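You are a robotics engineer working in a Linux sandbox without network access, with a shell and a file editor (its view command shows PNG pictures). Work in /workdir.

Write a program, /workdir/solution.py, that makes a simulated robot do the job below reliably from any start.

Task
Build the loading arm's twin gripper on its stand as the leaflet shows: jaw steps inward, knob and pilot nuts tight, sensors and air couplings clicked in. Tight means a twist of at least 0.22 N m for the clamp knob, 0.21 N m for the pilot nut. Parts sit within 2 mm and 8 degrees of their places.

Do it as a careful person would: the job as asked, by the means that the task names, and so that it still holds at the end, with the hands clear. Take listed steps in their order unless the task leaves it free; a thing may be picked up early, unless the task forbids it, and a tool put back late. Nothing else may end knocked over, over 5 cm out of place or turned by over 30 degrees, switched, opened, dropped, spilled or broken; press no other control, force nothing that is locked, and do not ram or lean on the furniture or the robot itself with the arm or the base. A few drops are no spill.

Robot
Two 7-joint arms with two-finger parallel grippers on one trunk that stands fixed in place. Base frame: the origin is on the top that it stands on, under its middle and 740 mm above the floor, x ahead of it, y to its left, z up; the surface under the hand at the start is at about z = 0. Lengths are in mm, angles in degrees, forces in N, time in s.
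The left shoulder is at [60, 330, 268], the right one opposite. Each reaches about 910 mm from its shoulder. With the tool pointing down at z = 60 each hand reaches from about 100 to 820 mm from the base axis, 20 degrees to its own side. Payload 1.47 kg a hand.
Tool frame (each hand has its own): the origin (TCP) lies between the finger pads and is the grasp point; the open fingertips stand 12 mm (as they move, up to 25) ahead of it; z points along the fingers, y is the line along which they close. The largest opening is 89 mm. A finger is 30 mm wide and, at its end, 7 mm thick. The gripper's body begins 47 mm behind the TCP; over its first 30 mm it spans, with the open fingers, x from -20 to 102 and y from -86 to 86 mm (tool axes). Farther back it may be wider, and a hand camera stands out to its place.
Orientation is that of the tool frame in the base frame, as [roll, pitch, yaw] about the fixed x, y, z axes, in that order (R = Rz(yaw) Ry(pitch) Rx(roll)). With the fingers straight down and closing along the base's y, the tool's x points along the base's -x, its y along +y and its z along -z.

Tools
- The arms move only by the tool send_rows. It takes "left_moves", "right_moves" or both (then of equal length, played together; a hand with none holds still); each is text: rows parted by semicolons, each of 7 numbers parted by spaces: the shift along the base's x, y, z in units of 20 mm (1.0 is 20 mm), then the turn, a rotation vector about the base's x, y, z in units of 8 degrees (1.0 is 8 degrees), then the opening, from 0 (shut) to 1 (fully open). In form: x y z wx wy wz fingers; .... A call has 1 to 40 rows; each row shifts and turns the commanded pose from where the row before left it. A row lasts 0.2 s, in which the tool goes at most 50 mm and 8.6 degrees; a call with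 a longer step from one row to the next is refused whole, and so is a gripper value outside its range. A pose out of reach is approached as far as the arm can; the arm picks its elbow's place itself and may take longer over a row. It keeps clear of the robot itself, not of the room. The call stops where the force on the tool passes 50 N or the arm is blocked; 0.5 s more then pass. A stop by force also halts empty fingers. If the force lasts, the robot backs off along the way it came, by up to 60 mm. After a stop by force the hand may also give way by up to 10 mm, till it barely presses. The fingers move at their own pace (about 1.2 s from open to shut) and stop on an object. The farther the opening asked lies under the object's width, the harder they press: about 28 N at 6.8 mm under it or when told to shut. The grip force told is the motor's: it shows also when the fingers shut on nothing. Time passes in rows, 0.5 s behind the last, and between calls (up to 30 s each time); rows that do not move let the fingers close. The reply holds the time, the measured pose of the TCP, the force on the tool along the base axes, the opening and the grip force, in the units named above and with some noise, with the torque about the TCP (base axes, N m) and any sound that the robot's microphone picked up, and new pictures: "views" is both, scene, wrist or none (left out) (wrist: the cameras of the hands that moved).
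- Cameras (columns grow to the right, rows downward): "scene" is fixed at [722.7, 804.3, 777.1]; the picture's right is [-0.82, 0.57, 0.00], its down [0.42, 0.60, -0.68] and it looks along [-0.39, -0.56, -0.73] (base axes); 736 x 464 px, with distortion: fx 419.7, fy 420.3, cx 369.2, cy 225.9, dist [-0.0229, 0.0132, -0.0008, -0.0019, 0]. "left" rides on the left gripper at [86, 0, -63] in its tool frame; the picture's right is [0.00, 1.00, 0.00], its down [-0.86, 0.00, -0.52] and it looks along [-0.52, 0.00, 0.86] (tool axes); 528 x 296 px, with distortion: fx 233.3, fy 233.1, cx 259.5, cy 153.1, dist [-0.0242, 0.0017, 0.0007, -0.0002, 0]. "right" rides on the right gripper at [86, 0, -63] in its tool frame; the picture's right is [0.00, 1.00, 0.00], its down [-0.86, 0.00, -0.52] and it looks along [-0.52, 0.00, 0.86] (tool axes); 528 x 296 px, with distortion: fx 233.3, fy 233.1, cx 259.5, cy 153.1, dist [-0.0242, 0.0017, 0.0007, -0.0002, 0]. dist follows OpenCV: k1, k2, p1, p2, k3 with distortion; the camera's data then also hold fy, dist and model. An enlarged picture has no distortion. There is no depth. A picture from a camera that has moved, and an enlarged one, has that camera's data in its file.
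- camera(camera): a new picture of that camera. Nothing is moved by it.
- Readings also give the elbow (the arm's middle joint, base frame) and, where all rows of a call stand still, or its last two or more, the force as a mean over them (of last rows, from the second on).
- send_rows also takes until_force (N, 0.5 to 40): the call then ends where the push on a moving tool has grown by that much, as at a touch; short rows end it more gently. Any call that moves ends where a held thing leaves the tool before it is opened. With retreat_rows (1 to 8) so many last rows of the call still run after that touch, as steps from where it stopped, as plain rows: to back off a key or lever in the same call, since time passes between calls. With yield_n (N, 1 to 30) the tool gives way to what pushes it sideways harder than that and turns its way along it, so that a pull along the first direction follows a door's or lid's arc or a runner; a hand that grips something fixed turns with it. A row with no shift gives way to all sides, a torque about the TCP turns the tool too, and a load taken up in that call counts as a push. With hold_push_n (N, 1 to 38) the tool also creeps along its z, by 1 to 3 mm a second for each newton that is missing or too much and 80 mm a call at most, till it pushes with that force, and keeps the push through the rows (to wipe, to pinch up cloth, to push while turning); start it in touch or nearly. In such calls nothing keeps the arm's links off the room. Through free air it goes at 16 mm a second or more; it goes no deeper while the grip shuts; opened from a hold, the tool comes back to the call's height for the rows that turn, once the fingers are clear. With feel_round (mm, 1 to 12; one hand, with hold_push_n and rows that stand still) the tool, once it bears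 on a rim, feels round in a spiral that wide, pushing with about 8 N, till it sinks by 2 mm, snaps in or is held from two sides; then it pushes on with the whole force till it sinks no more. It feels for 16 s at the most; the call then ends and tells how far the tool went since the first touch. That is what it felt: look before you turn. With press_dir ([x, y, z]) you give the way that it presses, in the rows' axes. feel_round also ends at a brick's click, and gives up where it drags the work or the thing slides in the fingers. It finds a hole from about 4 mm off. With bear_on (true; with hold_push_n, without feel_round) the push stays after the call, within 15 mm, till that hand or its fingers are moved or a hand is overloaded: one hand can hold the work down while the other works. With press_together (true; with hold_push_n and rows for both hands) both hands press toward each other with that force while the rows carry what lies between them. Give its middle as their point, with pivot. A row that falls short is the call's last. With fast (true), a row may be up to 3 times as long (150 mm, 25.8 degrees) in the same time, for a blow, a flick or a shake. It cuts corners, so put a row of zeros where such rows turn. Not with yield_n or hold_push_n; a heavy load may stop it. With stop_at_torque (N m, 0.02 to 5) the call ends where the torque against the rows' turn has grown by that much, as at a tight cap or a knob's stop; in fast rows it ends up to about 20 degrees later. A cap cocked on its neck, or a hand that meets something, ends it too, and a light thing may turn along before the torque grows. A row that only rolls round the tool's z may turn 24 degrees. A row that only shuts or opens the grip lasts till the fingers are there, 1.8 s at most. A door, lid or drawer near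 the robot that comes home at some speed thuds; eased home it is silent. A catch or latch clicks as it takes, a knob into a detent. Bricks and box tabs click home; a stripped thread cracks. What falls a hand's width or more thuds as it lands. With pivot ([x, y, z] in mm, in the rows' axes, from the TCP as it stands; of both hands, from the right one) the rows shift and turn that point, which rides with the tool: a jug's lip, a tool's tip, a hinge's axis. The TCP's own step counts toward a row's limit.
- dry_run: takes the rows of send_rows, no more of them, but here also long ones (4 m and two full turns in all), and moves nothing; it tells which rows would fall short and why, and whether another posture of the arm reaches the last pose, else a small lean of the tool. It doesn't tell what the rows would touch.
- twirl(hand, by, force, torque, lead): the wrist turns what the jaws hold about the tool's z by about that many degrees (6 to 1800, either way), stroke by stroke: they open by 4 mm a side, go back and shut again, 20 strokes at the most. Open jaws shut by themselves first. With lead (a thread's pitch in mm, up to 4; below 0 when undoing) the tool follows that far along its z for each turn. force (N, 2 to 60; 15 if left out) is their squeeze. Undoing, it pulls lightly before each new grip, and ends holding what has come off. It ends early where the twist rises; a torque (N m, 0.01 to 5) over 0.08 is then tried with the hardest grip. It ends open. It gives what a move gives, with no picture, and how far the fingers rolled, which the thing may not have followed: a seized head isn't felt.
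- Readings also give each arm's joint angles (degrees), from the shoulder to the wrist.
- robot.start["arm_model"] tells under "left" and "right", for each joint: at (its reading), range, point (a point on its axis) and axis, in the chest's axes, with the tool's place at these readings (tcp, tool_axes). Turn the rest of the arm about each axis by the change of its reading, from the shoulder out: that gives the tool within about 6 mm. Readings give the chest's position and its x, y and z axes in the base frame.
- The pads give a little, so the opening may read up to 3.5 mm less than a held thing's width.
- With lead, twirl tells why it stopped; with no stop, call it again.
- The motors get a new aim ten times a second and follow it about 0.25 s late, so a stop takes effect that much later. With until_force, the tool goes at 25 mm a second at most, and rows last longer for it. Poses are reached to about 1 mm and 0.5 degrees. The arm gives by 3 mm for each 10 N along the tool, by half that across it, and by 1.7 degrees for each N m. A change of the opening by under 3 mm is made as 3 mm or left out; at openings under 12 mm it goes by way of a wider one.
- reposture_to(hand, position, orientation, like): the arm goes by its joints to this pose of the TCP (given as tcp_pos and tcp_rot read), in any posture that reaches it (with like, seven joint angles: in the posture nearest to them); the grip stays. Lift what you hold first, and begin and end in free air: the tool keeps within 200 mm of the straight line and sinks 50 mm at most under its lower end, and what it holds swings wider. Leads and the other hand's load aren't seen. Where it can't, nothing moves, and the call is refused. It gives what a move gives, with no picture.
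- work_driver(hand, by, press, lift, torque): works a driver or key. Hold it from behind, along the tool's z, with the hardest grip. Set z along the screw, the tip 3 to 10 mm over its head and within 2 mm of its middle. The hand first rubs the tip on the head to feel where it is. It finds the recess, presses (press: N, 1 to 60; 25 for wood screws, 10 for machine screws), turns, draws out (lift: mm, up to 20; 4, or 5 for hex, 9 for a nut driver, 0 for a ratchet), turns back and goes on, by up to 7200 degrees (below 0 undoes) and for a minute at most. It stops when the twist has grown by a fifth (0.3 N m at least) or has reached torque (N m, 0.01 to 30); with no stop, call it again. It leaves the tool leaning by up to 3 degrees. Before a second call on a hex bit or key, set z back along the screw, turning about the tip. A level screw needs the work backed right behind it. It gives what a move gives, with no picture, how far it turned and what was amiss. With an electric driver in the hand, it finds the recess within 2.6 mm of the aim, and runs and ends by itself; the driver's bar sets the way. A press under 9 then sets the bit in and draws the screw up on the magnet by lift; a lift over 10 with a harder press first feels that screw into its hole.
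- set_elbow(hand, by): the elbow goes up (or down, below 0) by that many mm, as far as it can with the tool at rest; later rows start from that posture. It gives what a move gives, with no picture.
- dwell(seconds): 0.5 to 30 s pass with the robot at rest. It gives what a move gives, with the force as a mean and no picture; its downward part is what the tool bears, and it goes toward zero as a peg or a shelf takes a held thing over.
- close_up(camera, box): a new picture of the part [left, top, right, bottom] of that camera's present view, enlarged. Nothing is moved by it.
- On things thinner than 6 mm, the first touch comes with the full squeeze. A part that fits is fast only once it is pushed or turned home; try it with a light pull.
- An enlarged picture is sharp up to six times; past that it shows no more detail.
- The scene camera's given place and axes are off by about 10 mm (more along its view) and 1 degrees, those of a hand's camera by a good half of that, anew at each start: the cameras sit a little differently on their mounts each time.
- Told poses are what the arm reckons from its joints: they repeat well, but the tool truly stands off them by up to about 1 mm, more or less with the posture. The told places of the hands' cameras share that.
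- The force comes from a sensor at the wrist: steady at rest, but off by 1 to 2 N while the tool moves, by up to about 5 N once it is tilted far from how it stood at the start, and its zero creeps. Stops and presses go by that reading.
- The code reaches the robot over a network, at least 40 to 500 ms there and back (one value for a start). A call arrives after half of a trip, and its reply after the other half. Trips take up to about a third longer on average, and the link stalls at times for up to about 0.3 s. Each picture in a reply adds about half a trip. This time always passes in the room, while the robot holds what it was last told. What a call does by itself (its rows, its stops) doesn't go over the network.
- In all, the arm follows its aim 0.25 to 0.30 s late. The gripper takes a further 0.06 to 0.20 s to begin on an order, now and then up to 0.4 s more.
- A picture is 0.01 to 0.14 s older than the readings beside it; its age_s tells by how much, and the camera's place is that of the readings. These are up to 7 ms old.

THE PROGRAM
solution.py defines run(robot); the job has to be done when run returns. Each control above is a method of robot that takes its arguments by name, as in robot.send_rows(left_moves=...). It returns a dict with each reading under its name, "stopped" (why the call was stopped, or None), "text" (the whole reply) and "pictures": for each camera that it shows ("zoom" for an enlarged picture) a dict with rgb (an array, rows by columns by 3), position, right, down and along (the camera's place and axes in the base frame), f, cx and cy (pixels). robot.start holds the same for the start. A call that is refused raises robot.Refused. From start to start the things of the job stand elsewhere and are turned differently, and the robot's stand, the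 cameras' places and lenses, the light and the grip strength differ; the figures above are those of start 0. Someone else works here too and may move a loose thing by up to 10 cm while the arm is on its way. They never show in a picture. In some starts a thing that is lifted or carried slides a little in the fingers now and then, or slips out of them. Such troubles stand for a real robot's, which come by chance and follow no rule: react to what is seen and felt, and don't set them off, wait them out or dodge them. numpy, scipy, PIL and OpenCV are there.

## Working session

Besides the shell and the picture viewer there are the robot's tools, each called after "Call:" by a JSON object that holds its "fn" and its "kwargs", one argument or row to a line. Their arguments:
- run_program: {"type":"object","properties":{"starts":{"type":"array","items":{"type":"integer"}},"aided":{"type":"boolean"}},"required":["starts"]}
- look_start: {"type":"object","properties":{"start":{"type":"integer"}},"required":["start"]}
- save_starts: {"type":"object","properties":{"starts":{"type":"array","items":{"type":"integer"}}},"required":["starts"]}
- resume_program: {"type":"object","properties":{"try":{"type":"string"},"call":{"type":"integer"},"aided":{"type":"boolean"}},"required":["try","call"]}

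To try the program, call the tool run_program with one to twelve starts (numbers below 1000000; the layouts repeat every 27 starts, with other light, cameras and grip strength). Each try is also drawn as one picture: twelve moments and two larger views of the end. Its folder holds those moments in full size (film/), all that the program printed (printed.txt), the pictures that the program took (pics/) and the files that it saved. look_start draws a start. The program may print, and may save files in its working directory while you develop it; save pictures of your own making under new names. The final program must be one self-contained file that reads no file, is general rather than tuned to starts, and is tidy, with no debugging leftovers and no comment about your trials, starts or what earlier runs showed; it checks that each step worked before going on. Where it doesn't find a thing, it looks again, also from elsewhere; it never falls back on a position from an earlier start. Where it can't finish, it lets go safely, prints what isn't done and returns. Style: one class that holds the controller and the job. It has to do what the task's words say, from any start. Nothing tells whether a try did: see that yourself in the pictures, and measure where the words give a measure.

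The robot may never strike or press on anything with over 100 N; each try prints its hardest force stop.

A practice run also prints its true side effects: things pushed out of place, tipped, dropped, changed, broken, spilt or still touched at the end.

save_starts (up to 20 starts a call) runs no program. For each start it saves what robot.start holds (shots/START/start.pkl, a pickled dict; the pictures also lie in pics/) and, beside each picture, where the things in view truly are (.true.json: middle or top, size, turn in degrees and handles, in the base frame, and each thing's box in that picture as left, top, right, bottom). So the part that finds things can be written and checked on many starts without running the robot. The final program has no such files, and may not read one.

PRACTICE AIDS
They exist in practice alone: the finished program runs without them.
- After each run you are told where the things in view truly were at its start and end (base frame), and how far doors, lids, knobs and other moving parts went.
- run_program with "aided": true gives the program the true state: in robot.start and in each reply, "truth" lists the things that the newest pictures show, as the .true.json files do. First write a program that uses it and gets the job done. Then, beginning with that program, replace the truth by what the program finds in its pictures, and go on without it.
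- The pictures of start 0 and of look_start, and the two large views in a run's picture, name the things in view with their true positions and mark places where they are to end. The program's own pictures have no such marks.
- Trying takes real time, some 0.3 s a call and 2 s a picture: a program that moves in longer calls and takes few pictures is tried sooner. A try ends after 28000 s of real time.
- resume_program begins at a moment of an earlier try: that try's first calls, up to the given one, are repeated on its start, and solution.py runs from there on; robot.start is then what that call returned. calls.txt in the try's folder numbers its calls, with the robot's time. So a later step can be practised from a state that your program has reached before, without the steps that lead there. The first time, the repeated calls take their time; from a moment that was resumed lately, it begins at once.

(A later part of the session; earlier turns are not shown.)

```bash
cd /workdir; ls; ls dev src; wc -l src/*.py
```

```text
build.py
cal0.npy
dev
kin0.py
lay.py
lib.py
meas1.py
meas2.py
meas3.py
mk.sh
mont.py
ortho.py
pics
py
runs
shots
solution.py
src
src_012
src_015
start0
t.py
t2.py
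v
dev:
crop.py
det.py
ed.py
eng.py
fake.py
h_plug.py
h_self.py
h_survey.py
h_thread.py
hook.py
lg.sh
plan_sim.py
ps2.py
rs.py
t1.py
t10.py
t11.py
t12.py
t13.py
t14.py
t15.py
t16.py
t17.py
t2.py
t3.py
t4.py
t5.py
t6.py
t7.py
t8.py
t9.py
vw.py
x0.py

src:
a_geometry.py
b_models.py
c_arm.py
d_vision.py
e_detect.py
f_plan.py
m_controller.py
   225 src/a_geometry.py
   133 src/b_models.py
   196 src/c_arm.py
   120 src/d_vision.py
   331 src/e_detect.py
   133 src/f_plan.py
   783 src/m_controller.py
  1921 total
```

```bash
cd /workdir; cat src/a_geometry.py src/b_models.py
```

```text
"""Builds the twin gripper on its stand, in the order of the leaflet.

Things are found by matching solid models against the hand cameras' pictures. Every move is
checked against a model of the bench, and every step is checked by feel and by sight.
Lengths are in mm and angles in degrees; a pose is a 4 x 4 matrix.
"""
import functools
import itertools

import cv2
import numpy as np
from scipy.spatial.transform import Rotation

# ---------------------------------------------------------------- poses

UP = np.array([0.0, 0.0, 1.0])


def turn(vector):
    return cv2.Rodrigues(np.radians(np.asarray(vector, float)))[0]


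def turn_vector(rotation):
    return np.degrees(Rotation.from_matrix(rotation).as_rotvec())


def frame(x=0.0, y=0.0, z=0.0, roll=0.0, pitch=0.0, yaw=0.0):
    (cr, cp, cy), (sr, sp, sy) = (f(np.radians([roll, pitch, yaw])) for f in (np.cos, np.sin))
    return np.array([[cy * cp, cy * sp * sr - sy * cr, cy * sp * cr + sy * sr, x],
                     [sy * cp, sy * sp * sr + cy * cr, sy * sp * cr - cy * sr, y],
                     [-sp, cp * sr, cp * cr, z],
                     [0.0, 0.0, 0.0, 1.0]])


def pose_of(position, rotation):
    pose = np.eye(4)
    pose[:3, :3], pose[:3, 3] = rotation, position
    return pose


def inverse(pose):
    return pose_of(-pose[:3, :3].T @ pose[:3, 3], pose[:3, :3].T)


def place(pose, points):
    return np.asarray(points, float) @ pose[:3, :3].T + pose[:3, 3]


def nudged(pose, change):
    """The pose shifted by change[:3] and turned about its origin by change[3:], in outer axes."""
    return pose_of(pose[:3, 3] + change[:3], turn(change[3:6]) @ pose[:3, :3])


def raised(pose, height):
    return pose_of(pose[:3, 3] + height * UP, pose[:3, :3])


def gap(a, b):
    """The shift and the turn between two poses."""
    cosine = (np.trace(a[:3, :3].T @ b[:3, :3]) - 1) / 2
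    return np.linalg.norm(a[:3, 3] - b[:3, 3]), np.degrees(np.arccos(np.clip(cosine, -1, 1)))


def tilt(pose):
    return np.degrees(np.arccos(np.clip(pose[2, 2], -1, 1)))


def heading(vector):
    return np.degrees(np.arctan2(vector[1], vector[0]))


def wrapped(angle):
    return (angle + 180) % 360 - 180


def unit(vector):
    return vector / (np.linalg.norm(vector, axis=-1, keepdims=True) + 1e-12)


def blend(start, end, share):
    return nudged(start, share * np.r_[end[:3, 3] - start[:3, 3], turn_vector(end[:3, :3] @ start[:3, :3].T)])


def line(start, end, stride=40.0, swing=8.0):
    """Poses on the straight way from start (left out) to end."""
    shift, angle = gap(start, end)
    count = max(1, int(np.ceil(max(shift / stride, angle / swing))))
    return [blend(start, end, (i + 1) / count) for i in range(count)]


# ---------------------------------------------------------------- solids

def lathe(profile, colour, x=0.0, y=0.0, pose=None):
    """A turned solid given by (radius, height) pairs; without a colour it is a hole."""
    profile = np.array(profile, float)
    radius, low, high = profile[:, 0].max(), profile[0, 1], profile[-1, 1]
    ring = np.exp(1j * np.linspace(0, 2 * np.pi, 16, endpoint=False))
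    corners = [(r * c.real, r * c.imag, z) for r, z in profile for c in ring]
    return dict(round=True, shape=profile, colour=colour, corners=np.array(corners),
                pose=frame(x, y) if pose is None else pose,
                low=np.array([-radius, -radius, low]), high=np.array([radius, radius, high]))


def prism(outline, low, high, colour, pose=None):
    """A solid raised from a convex, anticlockwise outline."""
    outline = np.array(outline, float)
    corners = np.array([(x, y, z) for z in (low, high) for x, y in outline])
    return dict(round=False, shape=outline, colour=colour, corners=corners,
                pose=frame() if pose is None else pose, low=corners.min(0), high=corners.max(0))


def block(x0, x1, y0, y1, low, high, colour, pose=None, corner=0.0):
    outline = [(x0 + corner, y0), (x1 - corner, y0), (x1, y0 + corner), (x1, y1 - corner),
               (x1 - corner, y1), (x0 + corner, y1), (x0, y1 - corner), (x0, y0 + corner)]
    return prism(outline if corner else outline[::2], low, high, colour, pose)


def post(radius, low, high, colour, x=0.0, y=0.0, chamfer=0.0):
    top = [(radius, high - chamfer), (radius - chamfer, high)] if chamfer else [(radius, high)]
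    return lathe([(radius, low)] + top, colour, x, y)


def hole(radius, low, high, x=0.0, y=0.0, chamfer=0.7):
    return post(radius, low, high, None, x, y) if not chamfer else lathe(
        [(radius, low), (radius, high - chamfer), (radius + chamfer, high)], None, x, y)


def bounds(solids, pose):
    """The bounding boxes and cylinders of solids, one row each: pose inverse, half size, round."""
    rows = [np.r_[inverse(pose @ s['pose'] @ frame(*(s['low'] + s['high']) / 2))[:3].ravel(),
                  (s['high'] - s['low']) / 2, s['round']] for s in solids if s['colour']]
    return np.array(rows).reshape(-1, 16)


def in_bounds_axes(boxes, points):
    maps = boxes[:, :12].reshape(-1, 3, 4)
    return points @ maps[:, :, :3].transpose(0, 2, 1) + maps[:, None, :, 3]


def distances(boxes, points):
    """The signed distance from each bounding shape (rows) to each point (columns)."""
    local = np.abs(in_bounds_axes(boxes, points))
    rounds = boxes[:, 15] > 0
    local[rounds, :, 0] = np.hypot(local[rounds, :, 0], local[rounds, :, 1])
    local[rounds, :, 1] = -1e3
    local -= boxes[:, None, 12:15]
    return np.linalg.norm(np.maximum(local, 0), axis=2) + np.minimum(local.max(2), 0)


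def hidden_by(boxes, points, eye):
    """Which points have one of the bounding shapes between them and the eye."""
    if not len(boxes) or not len(points):
        return np.zeros(len(points), bool)
    start = in_bounds_axes(boxes, points)
    way = in_bounds_axes(boxes, eye[None]) - start + 1e-9
    half = boxes[:, None, 12:15]
    ends = np.stack([(-half - start) / way, (half - start) / way])
    enter, leave = ends.min(0).max(2), ends.max(0).min(2)
    a, b = (way[..., :2] ** 2).sum(2), (start[..., :2] * way[..., :2]).sum(2)
    root = np.sqrt(np.maximum(b * b - a * ((start[..., :2] ** 2).sum(2) - half[..., 0] ** 2), 0))
    rounds = boxes[:, 15:] > 0
    enter = np.where(rounds, np.maximum(enter, (-b - root) / a), enter)
    leave = np.where(rounds, np.minimum(leave, (-b + root) / a), leave)
    return (np.minimum(leave, 1) - np.maximum(enter, 0) > 0.006).any(0)


def within(solids, points, skin=0.15):
    """Which points lie in the material of a model; holes count after the solids before them."""
    full = np.zeros(len(points), bool)
    for solid in solids:
        margin = skin if solid['colour'] else -skin
        local = place(inverse(solid['pose']), points)
        near = np.flatnonzero(((local > solid['low'] + margin)
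                               & (local < solid['high'] - margin)).all(1))
        local, shape = local[near], solid['shape']
        if solid['round']:
            hit = np.hypot(*local[:, :2].T) < np.interp(local[:, 2], *shape.T[::-1]) - margin
        else:
            inward = unit(np.roll(shape, -1, 0) - shape)[:, ::-1] * [-1, 1]
            hit = (local[:, :2] @ inward.T - (shape * inward).sum(1) > margin).all(1)
        full[near[hit]] = bool(solid['colour'])
    return full


def edge_points(solids, eye, spacing):
    """Points on the edges and outlines of a model that the eye sees, and their directions."""
    points, directions = [], []
    for solid in solids:
        shape, lines, arcs = solid['shape'], [], []
        if solid['round']:
            x, y, z = place(inverse(solid['pose']), eye)
            for radius, height in shape:
                count = max(10, int(2 * np.pi * radius / spacing))
                ring = np.exp(2j * np.pi * np.arange(count) / count)
                arcs.append(np.c_[radius * ring.real, radius * ring.imag, np.full(count, height),
                                  -ring.imag, ring.real, np.zeros(count)])
            for (r0, z0), (r1, z1) in zip(shape, shape[1:]):
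                cosine = (r0 + (r1 - r0) * (z - z0) / (z1 - z0)) / (np.hypot(x, y) + 1e-9)
                if solid['colour'] and abs(cosine) < 1:
                    for angle in np.arctan2(y, x) + np.arccos(cosine) * np.array([1, -1]):
                        c, s = np.cos(angle), np.sin(angle)
                        lines.append((r0 * c, r0 * s, z0, r1 * c, r1 * s, z1))
        else:
            low, high = solid['low'][2], solid['high'][2]
            sides = unit(np.roll(shape, -1, 0) - shape)
            for a, b, bend in zip(shape, np.roll(shape, -1, 0), (sides * np.roll(sides, 1, 0)).sum(1)):
                lines += [(*a, low, *b, low), (*a, high, *b, high)] + [(*a, low, *a, high)] * int(bend < 0.8)
        if lines:
            start, way = np.hsplit(np.array(lines), 2)
            way = way - start
            counts = np.round(np.linalg.norm(way, axis=1) / spacing).astype(int)
            index = np.repeat(np.arange(len(lines)), counts)
            share = (np.arange(len(index)) - (np.cumsum(counts) - counts)[index] + 0.5) / counts[index]
            arcs.append(np.c_[start[index] + share[:, None] * way[index], unit(way[index])])
        found = np.vstack(arcs)
        points.append(place(solid['pose'], found[:, :3]))
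        directions.append(found[:, 3:] @ solid['pose'][:3, :3].T)
    points, directions = np.vstack(points), np.vstack(directions)
    for steps in (np.array([0.4, 0.9, 1.6, 2.6]), np.r_[4:20:2.0, 20:64:4.0]):
        rays = points[:, None] + steps[:, None] * unit(eye - points)[:, None]
        seen = ~within(solids, rays.reshape(-1, 3)).reshape(-1, len(steps)).any(1)
        points, directions = points[seen], directions[seen]
    return points, directions


# ---------------------------------------------------------------- the things of the job

BAR_SEAT = 28.0             # heights over the bench, on the stand
BAR_TOP = 40.0
RODS = (-85.0, 85.0)
SLOTS = (90.0, 210.0, 330.0)
SOCKET_X, SOCKET_Y = 146.0, 15.0
RACK_TOP = 15.5
RACK_HOLES = {'sensor': (-60.0, -20.0), 'coupling': (20.0, 60.0)}


def polar(radius, angle):
    return radius * np.cos(np.radians(angle)), radius * np.sin(np.radians(angle))


def stand_model():
    solids = [block(-149.6, 149.6, -47.7, 47.7, 0, 10, 'green'), post(30, 10, 27.4, 'blue'),
              post(4, 28, 56, 'grey', chamfer=1), block(-120.3, -29.9, -45.8, -34.4, 10, 10.1, 'white'),
              post(4, 28, 39, 'grey', -36, chamfer=1), post(3, 28, 39, 'grey', 36, chamfer=1)]
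    for side in (frame(), frame(yaw=180)):
        solids += [block(29, 140, -8, 8, 10, 27.7, 'green', side),
                   block(106.2, 129.8, -23.8, 23.8, 10, 27.7, 'green', side)]
    return solids


def bar_model():
    solids = [block(-161.8, 161.8, -28.9, 28.9, 0, 11.9, 'blue', corner=5),
              hole(4.3, 0, 11.9), hole(4.2, 0, 11.9, -36), hole(3.2, 0, 11.9, 36)]
    for rod in RODS:
        solids.append(post(4, 11.9, 85.8, 'grey', rod, chamfer=1))
        solids += [post(2.7, 11.9, 17.4, 'grey', rod + x, y, 0.8) for x, y in (polar(20, a) for a in SLOTS)]
    for x in (-SOCKET_X, SOCKET_X):
        solids += [post(9.6, 11.9, 12, 'yellow', x, SOCKET_Y), hole(5.25, 0, 12, x, SOCKET_Y),
                   post(9.6, 11.9, 12, 'white', x, -SOCKET_Y), hole(3.75, 0, 12, x, -SOCKET_Y)]
    return solids


def body_model():
    solids = [lathe([(29, 0), (29, 12), (29, 25.4)], 'grey')]
    land = [polar(29, a) for a in np.linspace(-47, 47, 14)] + [polar(13.2, 30.5), polar(13.2, -30.5)]
    for angle in SLOTS:
        solids += [prism(land, 25.4, 35.6, 'grey', frame(yaw=angle + 60)),
                   block(27.5, 34, -5.8, 5.8, 17.6, 25.4, 'grey', frame(yaw=angle)),
                   post(2.45, 25.4, 33.6, 'grey', *polar(18.55, angle), 0.8)]
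    return solids + [hole(11, 12, 25.4, chamfer=0), hole(4.4, 0, 12)]


def rack_model():
    holes = [hole(radius, 3, RACK_TOP, x, chamfer=0.5)
             for kind, radius in (('sensor', 5.2), ('coupling', 3.65)) for x in RACK_HOLES[kind]]
    return [block(-85, 85, -18, 18, 0, RACK_TOP, 'white', corner=4)] + holes


MODELS = {
    'stand': stand_model(),
    'rack': rack_model(),
    'rest': [block(-110, -90, -38, 38, 0, 12, 'wood'), block(90, 110, -38, 38, 0, 12, 'wood'),
             block(-90, 90, -8, 8, 0, 6, 'wood')],
    'bar': bar_model(),
    'knob': [post(10, 0, 10, 'black'), post(17.6, 10, 32, 'black', chamfer=1), hole(4.3, 0, 32, chamfer=1.2)],
    'body': body_model(),
    'piston': [lathe([(9.8, 0), (10.4, 0.6), (10.4, 21.6), (9.8, 22.2)], 'yellow'),
               post(7.9, 22.2, 44.9, 'yellow', chamfer=0.7), hole(4.4, 0, 44.9)],
    'jaw': [block(-13, 12.9, -5.9, 5.9, 0, 9.6, 'black'), block(0.2, 12.9, -5.9, 5.9, 9.6, 17.8, 'black'),
            block(7.4, 12.9, -5.9, 5.9, 17.8, 28.8, 'black'), hole(2.75, 0, 9.6, -6.6, chamfer=0.6)],
    'cover': [post(24, 0, 4.6, 'red', chamfer=0.75), post(13, 4.6, 23.8, 'red', chamfer=0.75),
              hole(8.3, 0, 23.8)],
    'nut': [lathe([(12.5, 0), (14, 1.5), (14, 20.5), (12.5, 22)], 'grey'), hole(4.3, 0, 22, chamfer=1.5)],
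    'coupling': [lathe([(2.7, 0), (3.4, 0.8), (3.4, 10)], 'yellow'), post(8, 10, 15, 'yellow'),
                 post(6.5, 15, 34, 'white'), post(7, 34, 38, 'blue', chamfer=0.8)],
    'sensor': [lathe([(4.1, 0), (4.9, 0.8), (4.9, 9.9)], 'grey'), post(8, 9.9, 13.9, 'grey'),
               post(6.5, 13.9, 35.9, 'yellow'), post(6.5, 35.9, 43.7, 'black', chamfer=1.5)],
}

# How many of each loose part there are, and the ways (roll, pitch) in which it can lie, the usual one first.
COUNTS = {'knob': 1, 'body': 2, 'piston': 2, 'jaw': 6, 'cover': 2, 'nut': 2, 'coupling': 2, 'sensor': 2}
RESTING = {
    'bar': [(0, 0)],
    'knob': [(0, 0), (0, 180), (0, 90)],
    'body': [(0, 0), (0, 180), (90, 0)],
    'piston': [(0, 0), (0, 90), (0, 180)],
    'jaw': [(0, 0), (90, 0), (-90, 0), (0, 90), (0, -136.7)],
    'cover': [(0, 0), (0, 180), (0, 120)],
    'nut': [(0, 0), (0, 90)],
    'coupling': [(0, 93.5), (0, 180)],
    'sensor': [(0, 93), (0, 180)],
}
CORNERS = {kind: np.vstack([place(solid['pose'], solid['corners']) for solid in solids if solid['colour']])
           for kind, solids in MODELS.items()}
MIDDLES = {kind: np.array([0, 0, corners[:, 2].max() / 2]) for kind, corners in CORNERS.items()}


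def rested(kind, rotation, spot):
    """The pose of a thing with that rotation whose middle is over a spot, and which touches the spot's level."""
    middle = rotation @ MIDDLES[kind]
    return pose_of([spot[0] - middle[0], spot[1] - middle[1], spot[2] - (CORNERS[kind] @ rotation[2]).min()], rotation)


def period(kind, roll, pitch):
    """The turn on the bench after which a part that lies that way looks the same."""
    return 360 if kind in ('bar', 'jaw') or (roll + pitch) % 180 else 120 if kind == 'body' else 1


@functools.lru_cache(maxsize=None)
def filling(kind):
    """Points that fill a part's material evenly."""
    axes = (np.arange(low + 1, high, 4) for low, high in zip(CORNERS[kind].min(0), CORNERS[kind].max(0)))
    points = np.array(list(itertools.product(*axes)))
    return points[within(MODELS[kind], points)]


@functools.lru_cache(maxsize=None)
def attitudes(kind):
    """The rotations in which a loose part is sought."""
    return [frame(0, 0, 0, *way, yaw)[:3, :3] for way in RESTING[kind] for yaw in range(0, period(kind, *way), 15)]


def thing_at(kind, pose):
    return dict(kind=kind, pose=pose, boxes=bounds(MODELS[kind], pose))


def lies_as_usual(kind, pose):
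    return frame(0, 0, 0, *RESTING[kind][0])[2, :3] @ pose[2, :3] > 0.95


# The leaflet's face with its printed frames, and the room that it takes on its easel, from the middle of its foot.
FACE = frame(roll=60)
LEAFLET = ([block(-215, 215, 0, 305, -4, 0, 'white', FACE), block(58, 196, 29, 70, 0, 0.1, 'blue', FACE)]
           + [block(x, x + 103, y, y + 89, 0, 0.1, 'white', FACE) for x in (-206, -103, 0, 103) for y in (98, 187)]
           + [block(x0, x1, 9, 98, 0, 0.1, 'white', FACE) for x0, x1 in ((-206, -103), (-103, 51.5), (51.5, 206))])
EASEL = [block(-219, 219, 0, 312, -10, 2, 'white', FACE), block(-217, 217, 0, 190, 0, 3, 'white'),
         block(-110, 110, 55, 200, 0, 90, 'white'), block(-110, 110, 110, 200, 0, 190, 'white')]
WALL = [block(-1500, 1500, 452, 700, -50, 1500, 'white')]       # in the stand's frame
```

```bash
cd /workdir; cat src/c_arm.py src/d_vision.py
```

```text
# ---------------------------------------------------------------- the robot

HANDS = ('left', 'right')
SHOULDERS = {'left': np.array([60.0, 330.0, 268.0]), 'right': np.array([60.0, -330.0, 268.0])}
UPPER_ARM, FOREARM = np.hypot(52.5, 293.0), np.hypot(77.5, 342.5)
WRIST_OFFSET, HAND_LENGTH = 76.0, 247.0
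FULL_OPENING = 89.0
DOWNWARD = frame(roll=180)
CAMERA_MOUNT = frame(86, 0, -63, pitch=-31.1) @ frame(yaw=90)
TRUNK = [post(56, 0, 70, 'grey'), block(-250, 64, -32, 32, 65, 140, 'black'),
         block(-400, -40, -40, 40, 100, 500, 'black')]


def other(hand):
    return HANDS[hand == 'left']


def posture(hand, pose):
    """Joint angles, elbow and wrist for a tool pose with the elbow up; None if out of easy reach."""
    shoulder, along = SHOULDERS[hand], pose[:3, 2]
    offset = (pose[:3, 3] - shoulder) * [1, 1, 0]
    for _ in range(6):
        offset = unit(offset - along * (offset @ along))
        wrist = pose[:3, 3] - HAND_LENGTH * along - WRIST_OFFSET * offset - shoulder
        span = np.linalg.norm(wrist)
        reach = np.clip(span, 140, UPPER_ARM + FOREARM - 8)
        outward = unit(wrist * [1, 1, 0])
        slope = np.arctan2(wrist @ outward, wrist[2])
        upper = slope - np.arccos((UPPER_ARM ** 2 + reach ** 2 - FOREARM ** 2) / (2 * UPPER_ARM * reach))
        lower = slope + np.arccos((FOREARM ** 2 + reach ** 2 - UPPER_ARM ** 2) / (2 * FOREARM * reach))
        lower += np.arctan2(77.5, 342.5)
        forearm = np.sin(lower) * outward + np.cos(lower) * UP
        offset = offset + unit(forearm - along * (forearm @ along))
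    offset = unit(offset)
    if span != reach or wrist @ outward < 70:
        return None
    hinge, across = unit(np.cross(forearm, along)), np.cross(UP, outward)
    sense = 1 if hand == 'right' else -1
    lift = upper - np.arctan2(52.5, 293.0)
    joints = np.degrees([sense * np.arctan2(outward[1], outward[0]), lift, 0, lower - lift,
                         sense * np.arctan2(np.cross(across, hinge) @ forearm, across @ hinge),
                         np.arccos(forearm @ along),
                         sense * np.arctan2(np.cross(offset, pose[:3, 0]) @ along, offset @ pose[:3, 0])])
    if (np.abs(joints) > [165, 105, 1, 178, 110, 165, 163]).any() or joints[5] < 12:
        return None
    return joints, shoulder + UPPER_ARM * (np.sin(upper) * outward + np.cos(upper) * UP), shoulder + wrist


def arm_terms(hand, pose, wrist_angle):
    """A tool pose as bearing, radius, height, lean and roll, all relative to the arm's base."""
    offset = pose[:3, 3] - SHOULDERS[hand] * [1, 1, 0]
    bearing = heading(offset)
    relative = turn([0, 0, -bearing]) @ pose[:3, :3] @ DOWNWARD[:3, :3]
    lean = unit(np.cross(UP, relative[:, 2])) * tilt(relative)
    roll = heading((turn(-lean) @ relative)[:, 0])
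    expected = wrist_angle * (1 if hand == 'left' else -1)
    return np.array([bearing, np.hypot(*offset[:2]), offset[2], *lean[:2], expected + wrapped(roll - expected)])


def arm_pose(hand, terms):
    bearing, radius, height, lean_x, lean_y, roll = terms
    return (frame(*SHOULDERS[hand][:2], yaw=bearing) @ pose_of([radius, 0, height], turn([lean_x, lean_y, 0]))
            @ frame(yaw=roll) @ DOWNWARD)


def fingertip(opening):
    """How far the fingertips stand ahead of the tool's origin."""
    return np.sqrt(55.0 ** 2 - (opening / 2 - 9) ** 2) - 30.0


def finger_solids(opening):
    """Pads, plates and backings of both fingers as the hand's camera sees them."""
    tip, inner = fingertip(opening) - 2, opening / 2
    return [solid for side in (frame(), frame(yaw=180)) for solid in (
        block(-14.6, 14.6, inner, inner + 2.4, tip - 36.8, tip - 0.3, 'black', side),
        block(-14.6, 14.6, inner + 2.4, inner + 7.5, tip - 37.8, tip, 'black', side),
        block(-8.7, 8.7, inner + 7.5, inner + 13.3, tip - 40, tip - 10.5, 'black', side))]


def knuckle_solids(opening):
    tip, inner = fingertip(opening), opening / 2
    return [block(-15, 15, inner - 2, inner + 24, tip - 70, tip - 39, 'black', side)
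            for side in (frame(), frame(yaw=180))]


@functools.lru_cache(maxsize=None)
def hand_balls(opening):
    """The hand as balls (x, y, z, radius) in the tool's frame."""
    tip, inner = fingertip(opening), opening / 2
    knuckle = np.interp(opening, [13, 36, 62, 89], [52, 62, 72, 80]), np.interp(opening, [13, 89], [-46, -72])
    balls = []
    for side in (-1, 1):
        balls += [(x, side * (inner + y), tip - z, 1) for x in np.linspace(-14, 14, 6)
                  for y in (1, 6) for z in (1, 7, 14, 22, 30, 38)]
        balls += [(x, side * (inner + 9), tip - z, 3.5) for x in (-6, 0, 6) for z in (13, 20, 28, 36)]
        balls += [(x, side * (inner + 8), tip - 47, 8) for x in (-8, 8)]
        balls += [(0, side * (inner + 8 + s * (knuckle[0] - inner - 8)), tip - 47 + s * (knuckle[1] - tip + 47), 8)
                  for s in (0.33, 0.67, 1)]
    balls += [(x, y, -58, 11) for x in (-10, 10) for y in np.linspace(-42, 42, 8)]
    balls += [(0, y, z, r) for z, r in ((-80, 28), (-110, 33), (-140, 38)) for y in (-24, 0, 24)]
    balls += [(-42, y, z, 17) for y in (-8, 8) for z in (-95, -110)]
    balls += [(92, 0, -79, 23), (70, 0, -100, 10), (52, 0, -112, 10), (0, 0, -175, 56), (0, 0, -230, 55)]
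    return np.array(balls, float)


def arm_balls(hand, elbow, wrist):
    shoulder = SHOULDERS[hand]
    return np.array([(*(shoulder + elbow) / 2, 75), (*elbow, 75), (*(2 * elbow + wrist) / 3, 70),
                     (*(elbow + 2 * wrist) / 3, 65), (*wrist, 65)])


def arm_base(hand):
    x, y = SHOULDERS[hand][:2]
    return [post(64, 0, 12, 'white', x, y), post(47, 12, 340, 'white', x, y),
            block(x - 95, x - 40, y - 30, y + 30, 20, 65, 'white')]


# The room round each arm's base that the robot keeps the hands out of.
KEEP_OUT = {hand: bounds([post(63, 0, 115, 'white', x + 15, y), post(74, 115, 345, 'white', x, y)]
                         + arm_base(hand), frame()) for hand, (x, y, _) in SHOULDERS.items()}


def rows(start, poses, opening):
    """The text of the rows that lead from start through poses."""
    steps = [np.r_[(b[:3, 3] - a[:3, 3]) / 20, turn_vector(b[:3, :3] @ a[:3, :3].T) / 8, opening / FULL_OPENING]
             for a, b in zip([start] + poses, poses)]
    return ';'.join(' '.join(f'{value:.5f}' for value in step) for step in steps)


def sweep(hand, start, end):
    """Poses on the way between two sets of arm terms, a row apart."""
    poses = [arm_pose(hand, start + (end - start) * i / 4) for i in range(5)]
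    shift, angle = 4 * np.max([gap(a, b) for a, b in zip(poses, poses[1:])], axis=0)
    count = int(np.ceil(max(shift / 42, (angle + abs(end[0] - start[0]) / 3) / 7.5) - 0.01))
    return [arm_pose(hand, start + (end - start) * (i + 1) / count) for i in range(count)]


def clearance(hand, pose, balls, boxes):
    """The least gap between the arm, with balls on its tool, and bounding shapes; below 0 out of reach."""
    near = np.vstack([boxes[distances(boxes, pose[None, :3, 3])[:, 0] < 330], KEEP_OUT[hand]])
    room, found = (distances(near, place(pose, balls[:, :3])) - balls[:, 3]).min(), posture(hand, pose)
    if found is None:
        return min(room, -1.0)
    links = arm_balls(hand, *found[1:])
    return min(room, (distances(boxes, links[:, :3]) - links[:, 3]).min())


def detours(first, last):
    """Corners, in arm terms, of ways between two poses: the plain and low ways first, then random ones."""
    def over(end, height):
        return np.r_[end[:2], max(end[2], height), end[3:]]

    yield [first, last]
    low, high = sorted([first[2], last[2]])
    for height in (low, high, high + 30, high + 70, high + 120, high + 200):
        for widest, upright in ((900, 1), (600, 1), (480, 0), (360, 0), (250, 0)):
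            tops = [over(end, min(height, end[2] + widest / 4)) for end in (first, last)]
            inner = [np.r_[end[0], np.clip(end[1], 240, widest), max(end[2], height), upright * end[3:5], end[5]]
                     for end in (first, last)]
            yield [first, tops[0], *inner, tops[1], last]
    random = np.random.default_rng(0)
    for _ in range(250):
        inner = first + np.sort(random.random((2, 6)), axis=0) * (last - first)
        inner[:, 1:3] = random.uniform([220, 100], [600, 380], (2, 2))
        ends = np.array([first, last])
        ends[:, :2] += random.uniform(-1, 1, (2, 2)) * [9, 70] * random.integers(2, size=(2, 1))
        ends[:, 2] += random.uniform(0, 80, 2)
        yield [first, ends[0], *inner, ends[1], last]


def routes(hand, start, wrist_angle, goal, balls, boxes):
    """Free ways from start to goal, as poses a row apart; first those with room to spare."""
    rooms = [clearance(hand, pose, balls, boxes) for pose in (start, goal)]
    if rooms[1] < 0:
        return

    def free(pose):
        wanted = min(room - 1 + 0.15 * max(gap(pose, end)[0] - 40, 0) for room, end in zip(rooms, (start, goal)))
        return clearance(hand, pose, balls, boxes) >= min(margin, wanted)

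    first, last = arm_terms(hand, start, wrist_angle), arm_terms(hand, goal, posture(hand, goal)[0][6])
    for margin, corners in itertools.product((14, 6), detours(first, last)):
        if all(free(arm_pose(hand, corner)) for corner in corners[1:-1]):
            legs = [leg for leg in (sweep(hand, a, b) for a, b in zip(corners, corners[1:])) if leg]
            poses = [pose for leg in legs for pose in leg]
            halves = (blend(a, b, 0.5) for a, b in zip([start] + poses, poses))
            if all(map(free, poses[::3])) and all(map(free, poses)) and all(map(free, halves)):
                yield [pose for leg in legs for pose in leg + leg[-1:]] or [goal]


def vantage(point, yaw, lean, distance):
    """The tool's pose from which its camera sees a point; a lean lifts the camera's side."""
    rotation = (frame(yaw=yaw, pitch=-lean) @ DOWNWARD)[:3, :3]
    return pose_of(point - rotation @ place(CAMERA_MOUNT, distance * unit(np.array([0, -0.18, 1]))), rotation)


# ---------------------------------------------------------------- seeing

def pixels(view, points):
    """Where points, given in the camera's frame, show in its picture."""
    depth = np.maximum(points[..., 2:], 1.0)
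    return view['centre'] + view['f'] * points[..., :2] / depth


def camera_pose(picture):
    axes = np.c_[picture['right'], picture['down'], picture['along']]
    return pose_of(picture['position'], Rotation.from_matrix(axes).as_matrix())


def view_of(picture, pose, fingers):
    """A picture made ready for matching, with its camera's pose and the shapes in front of it."""
    raw = picture['rgb'].astype(np.float32)
    image = cv2.GaussianBlur(raw, (0, 0), 0.9)
    return dict(image=image, grain=1.0 + np.median(np.abs(raw - image)), f=picture['f'],
                centre=np.array([picture['cx'], picture['cy']]), pose=pose, fingers=fingers)


def on_plane(view, spots, height):
    """The points at a height over the bench that pixels show."""
    flat = (np.asarray(spots) - view['centre']) / view['f']
    rays = flat @ view['pose'][:3, :2].T + view['pose'][:3, 2]
    return view['pose'][:3, 3] + rays * (height - view['pose'][2, 3]) / np.minimum(rays[..., 2:], -1e-3)


def nearest_edges(view, spots, normals, reach):
    """For each spot the way along its normal to the likeliest edge, and how clear that edge is."""
    steps = np.arange(-reach - 1, reach + 1.01, 0.5)
    grid = (spots[:, None] + steps[:, None] * normals[:, None]).astype(np.float32)
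    profile = cv2.remap(view['image'], grid[..., 0], grid[..., 1], cv2.INTER_LINEAR,
                        borderMode=cv2.BORDER_REPLICATE)
    slope = np.linalg.norm(profile[:, 2:] - profile[:, :-2], axis=2)
    before, peak, after, steps = slope[:, :-2], slope[:, 1:-1], slope[:, 2:], steps[2:-2]
    contrast = (peak / (0.05 * profile[:, 2:-2].mean(2) + view['grain'])) ** 2
    clarity = np.where((peak >= before) & (peak > after), contrast / (contrast + 1), 0)
    best = np.arange(len(spots)), np.argmax(clarity * np.exp(-1.5 * (steps / reach) ** 2), 1)
    bend = np.minimum(before[best] - 2 * peak[best] + after[best], -1e-6)
    return steps[best[1]] + np.clip(0.25 * (before[best] - after[best]) / bend, -0.5, 0.5), clarity[best]


def seen_edges(view, solids, pose, camera, blockers):
    """The edge points of a model that show in a view, with their directions, in the model's frame."""
    to_camera = inverse(camera) @ pose
    size = max(np.max(s['high'] - s['low']) for s in solids)
    spacing = np.clip(4 * np.linalg.norm(to_camera[:3, 3]) / view['f'], max(1.0, size / 120), 3.0)
    points, directions = edge_points(solids, inverse(to_camera)[:3, 3], spacing)
    local = place(to_camera, points)
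    spots = pixels(view, local)
    keep = (local[:, 2] > 20) & (spots > 3).all(1) & (spots < np.array(view['image'].shape[1::-1]) - 4).all(1)
    keep &= np.abs((unit(local) * (directions @ to_camera[:3, :3].T)).sum(1)) < 0.97
    keep[keep] = ~hidden_by(blockers, place(pose, points[keep]), camera[:3, 3])
    return points[keep], directions[keep]


def level_edges(view, solids, pose, blockers):
    """How many mm of a model's edges are found that run across a picture, and so tell its height."""
    points, directions = seen_edges(view, solids, pose, view['pose'], blockers)
    if len(points) < 12:
        return 0.0
    to_camera = inverse(view['pose']) @ pose
    spots, scale = pixels(view, place(to_camera, points)), view['f'] / np.median(place(to_camera, points)[:, 2])
    steps = 10 * (pixels(view, place(to_camera, points + 0.1 * directions)) - spots) / scale
    miss, clarity = nearest_edges(view, spots, unit(steps)[:, ::-1] * [-1, 1], max(2.0, 0.7 * scale))
    found = clarity * np.exp(-(miss / max(1.3, 0.4 * scale)) ** 2)
    return (found - 0.1) @ (steps[:, 0] * unit(steps)[:, 0])


def fit_edges(sights, spread, reaches):
    """Finds the unknowns that lay models' edges on the pictures' edges.

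    A sight is (view, solids, blockers, poses), where poses(unknowns) gives the model's and the
    camera's pose. The unknowns start at zero and are expected within spread; reaches lists, round
    by round, how far from the model an edge is sought. Returns the unknowns and, for each sight,
    the share of its edge points that lie on a clear edge.
    """
    spread = np.asarray(spread, float)
    free, unknowns = np.flatnonzero(spread > 0), np.zeros(len(spread))
    edges, shares = {}, np.zeros(len(sights))
    for round_, reach in enumerate(reaches):
        slopes, misses = [np.diag(3 / spread[free])], [-3 * unknowns[free] / spread[free]]
        for i, (view, solids, blockers, poses) in enumerate(sights):
            pose, camera = poses(unknowns)
            if round_ % 4 == 0:
                edges[i] = seen_edges(view, solids, pose, camera, blockers)
            points, directions = edges[i]
            if len(points) < 12:
                shares[i] = 0
                continue
            local = place(inverse(camera) @ pose, points)
            spots = pixels(view, local)
            tangents = unit(pixels(view, place(inverse(camera) @ pose, points + 0.1 * directions)) - spots)
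            normals = tangents[:, ::-1] * [-1, 1]
            scale = view['f'] / np.median(local[:, 2])
            window = max(2.0, reach * scale)
            miss, clarity = nearest_edges(view, spots, normals, window)
            weight = np.sqrt(clarity / (1 + (miss / (0.35 * window)) ** 2))
            slope = np.empty((len(points), len(free)))
            for column, j in enumerate(free):
                pose, camera = poses(unknowns + 0.01 * (np.arange(len(spread)) == j))
                moved = pixels(view, place(inverse(camera) @ pose, points))
                slope[:, column] = ((moved - spots) * normals).sum(1) / 0.01
            slopes.append(slope * weight[:, None])
            misses.append(miss * weight)
            shares[i] = np.mean(clarity * np.exp(-(miss / max(1.3, 0.4 * scale)) ** 2))
        if len(free):
            unknowns[free] += np.linalg.lstsq(np.vstack(slopes), np.concatenate(misses), rcond=None)[0]
    return unknowns, shares


def fit_pose(views, solids, pose, spread, reaches, blockers=None):
    """A model's pose fitted to views, and the share of its edges that are found."""
    sights = [(view, solids, view['fingers'] if blockers is None else np.vstack([view['fingers'], blockers]),
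               lambda change, view=view: (nudged(pose, change), view['pose'])) for view in views]
    change, shares = fit_edges(sights, spread, reaches)
    return nudged(pose, change), shares.mean()
```

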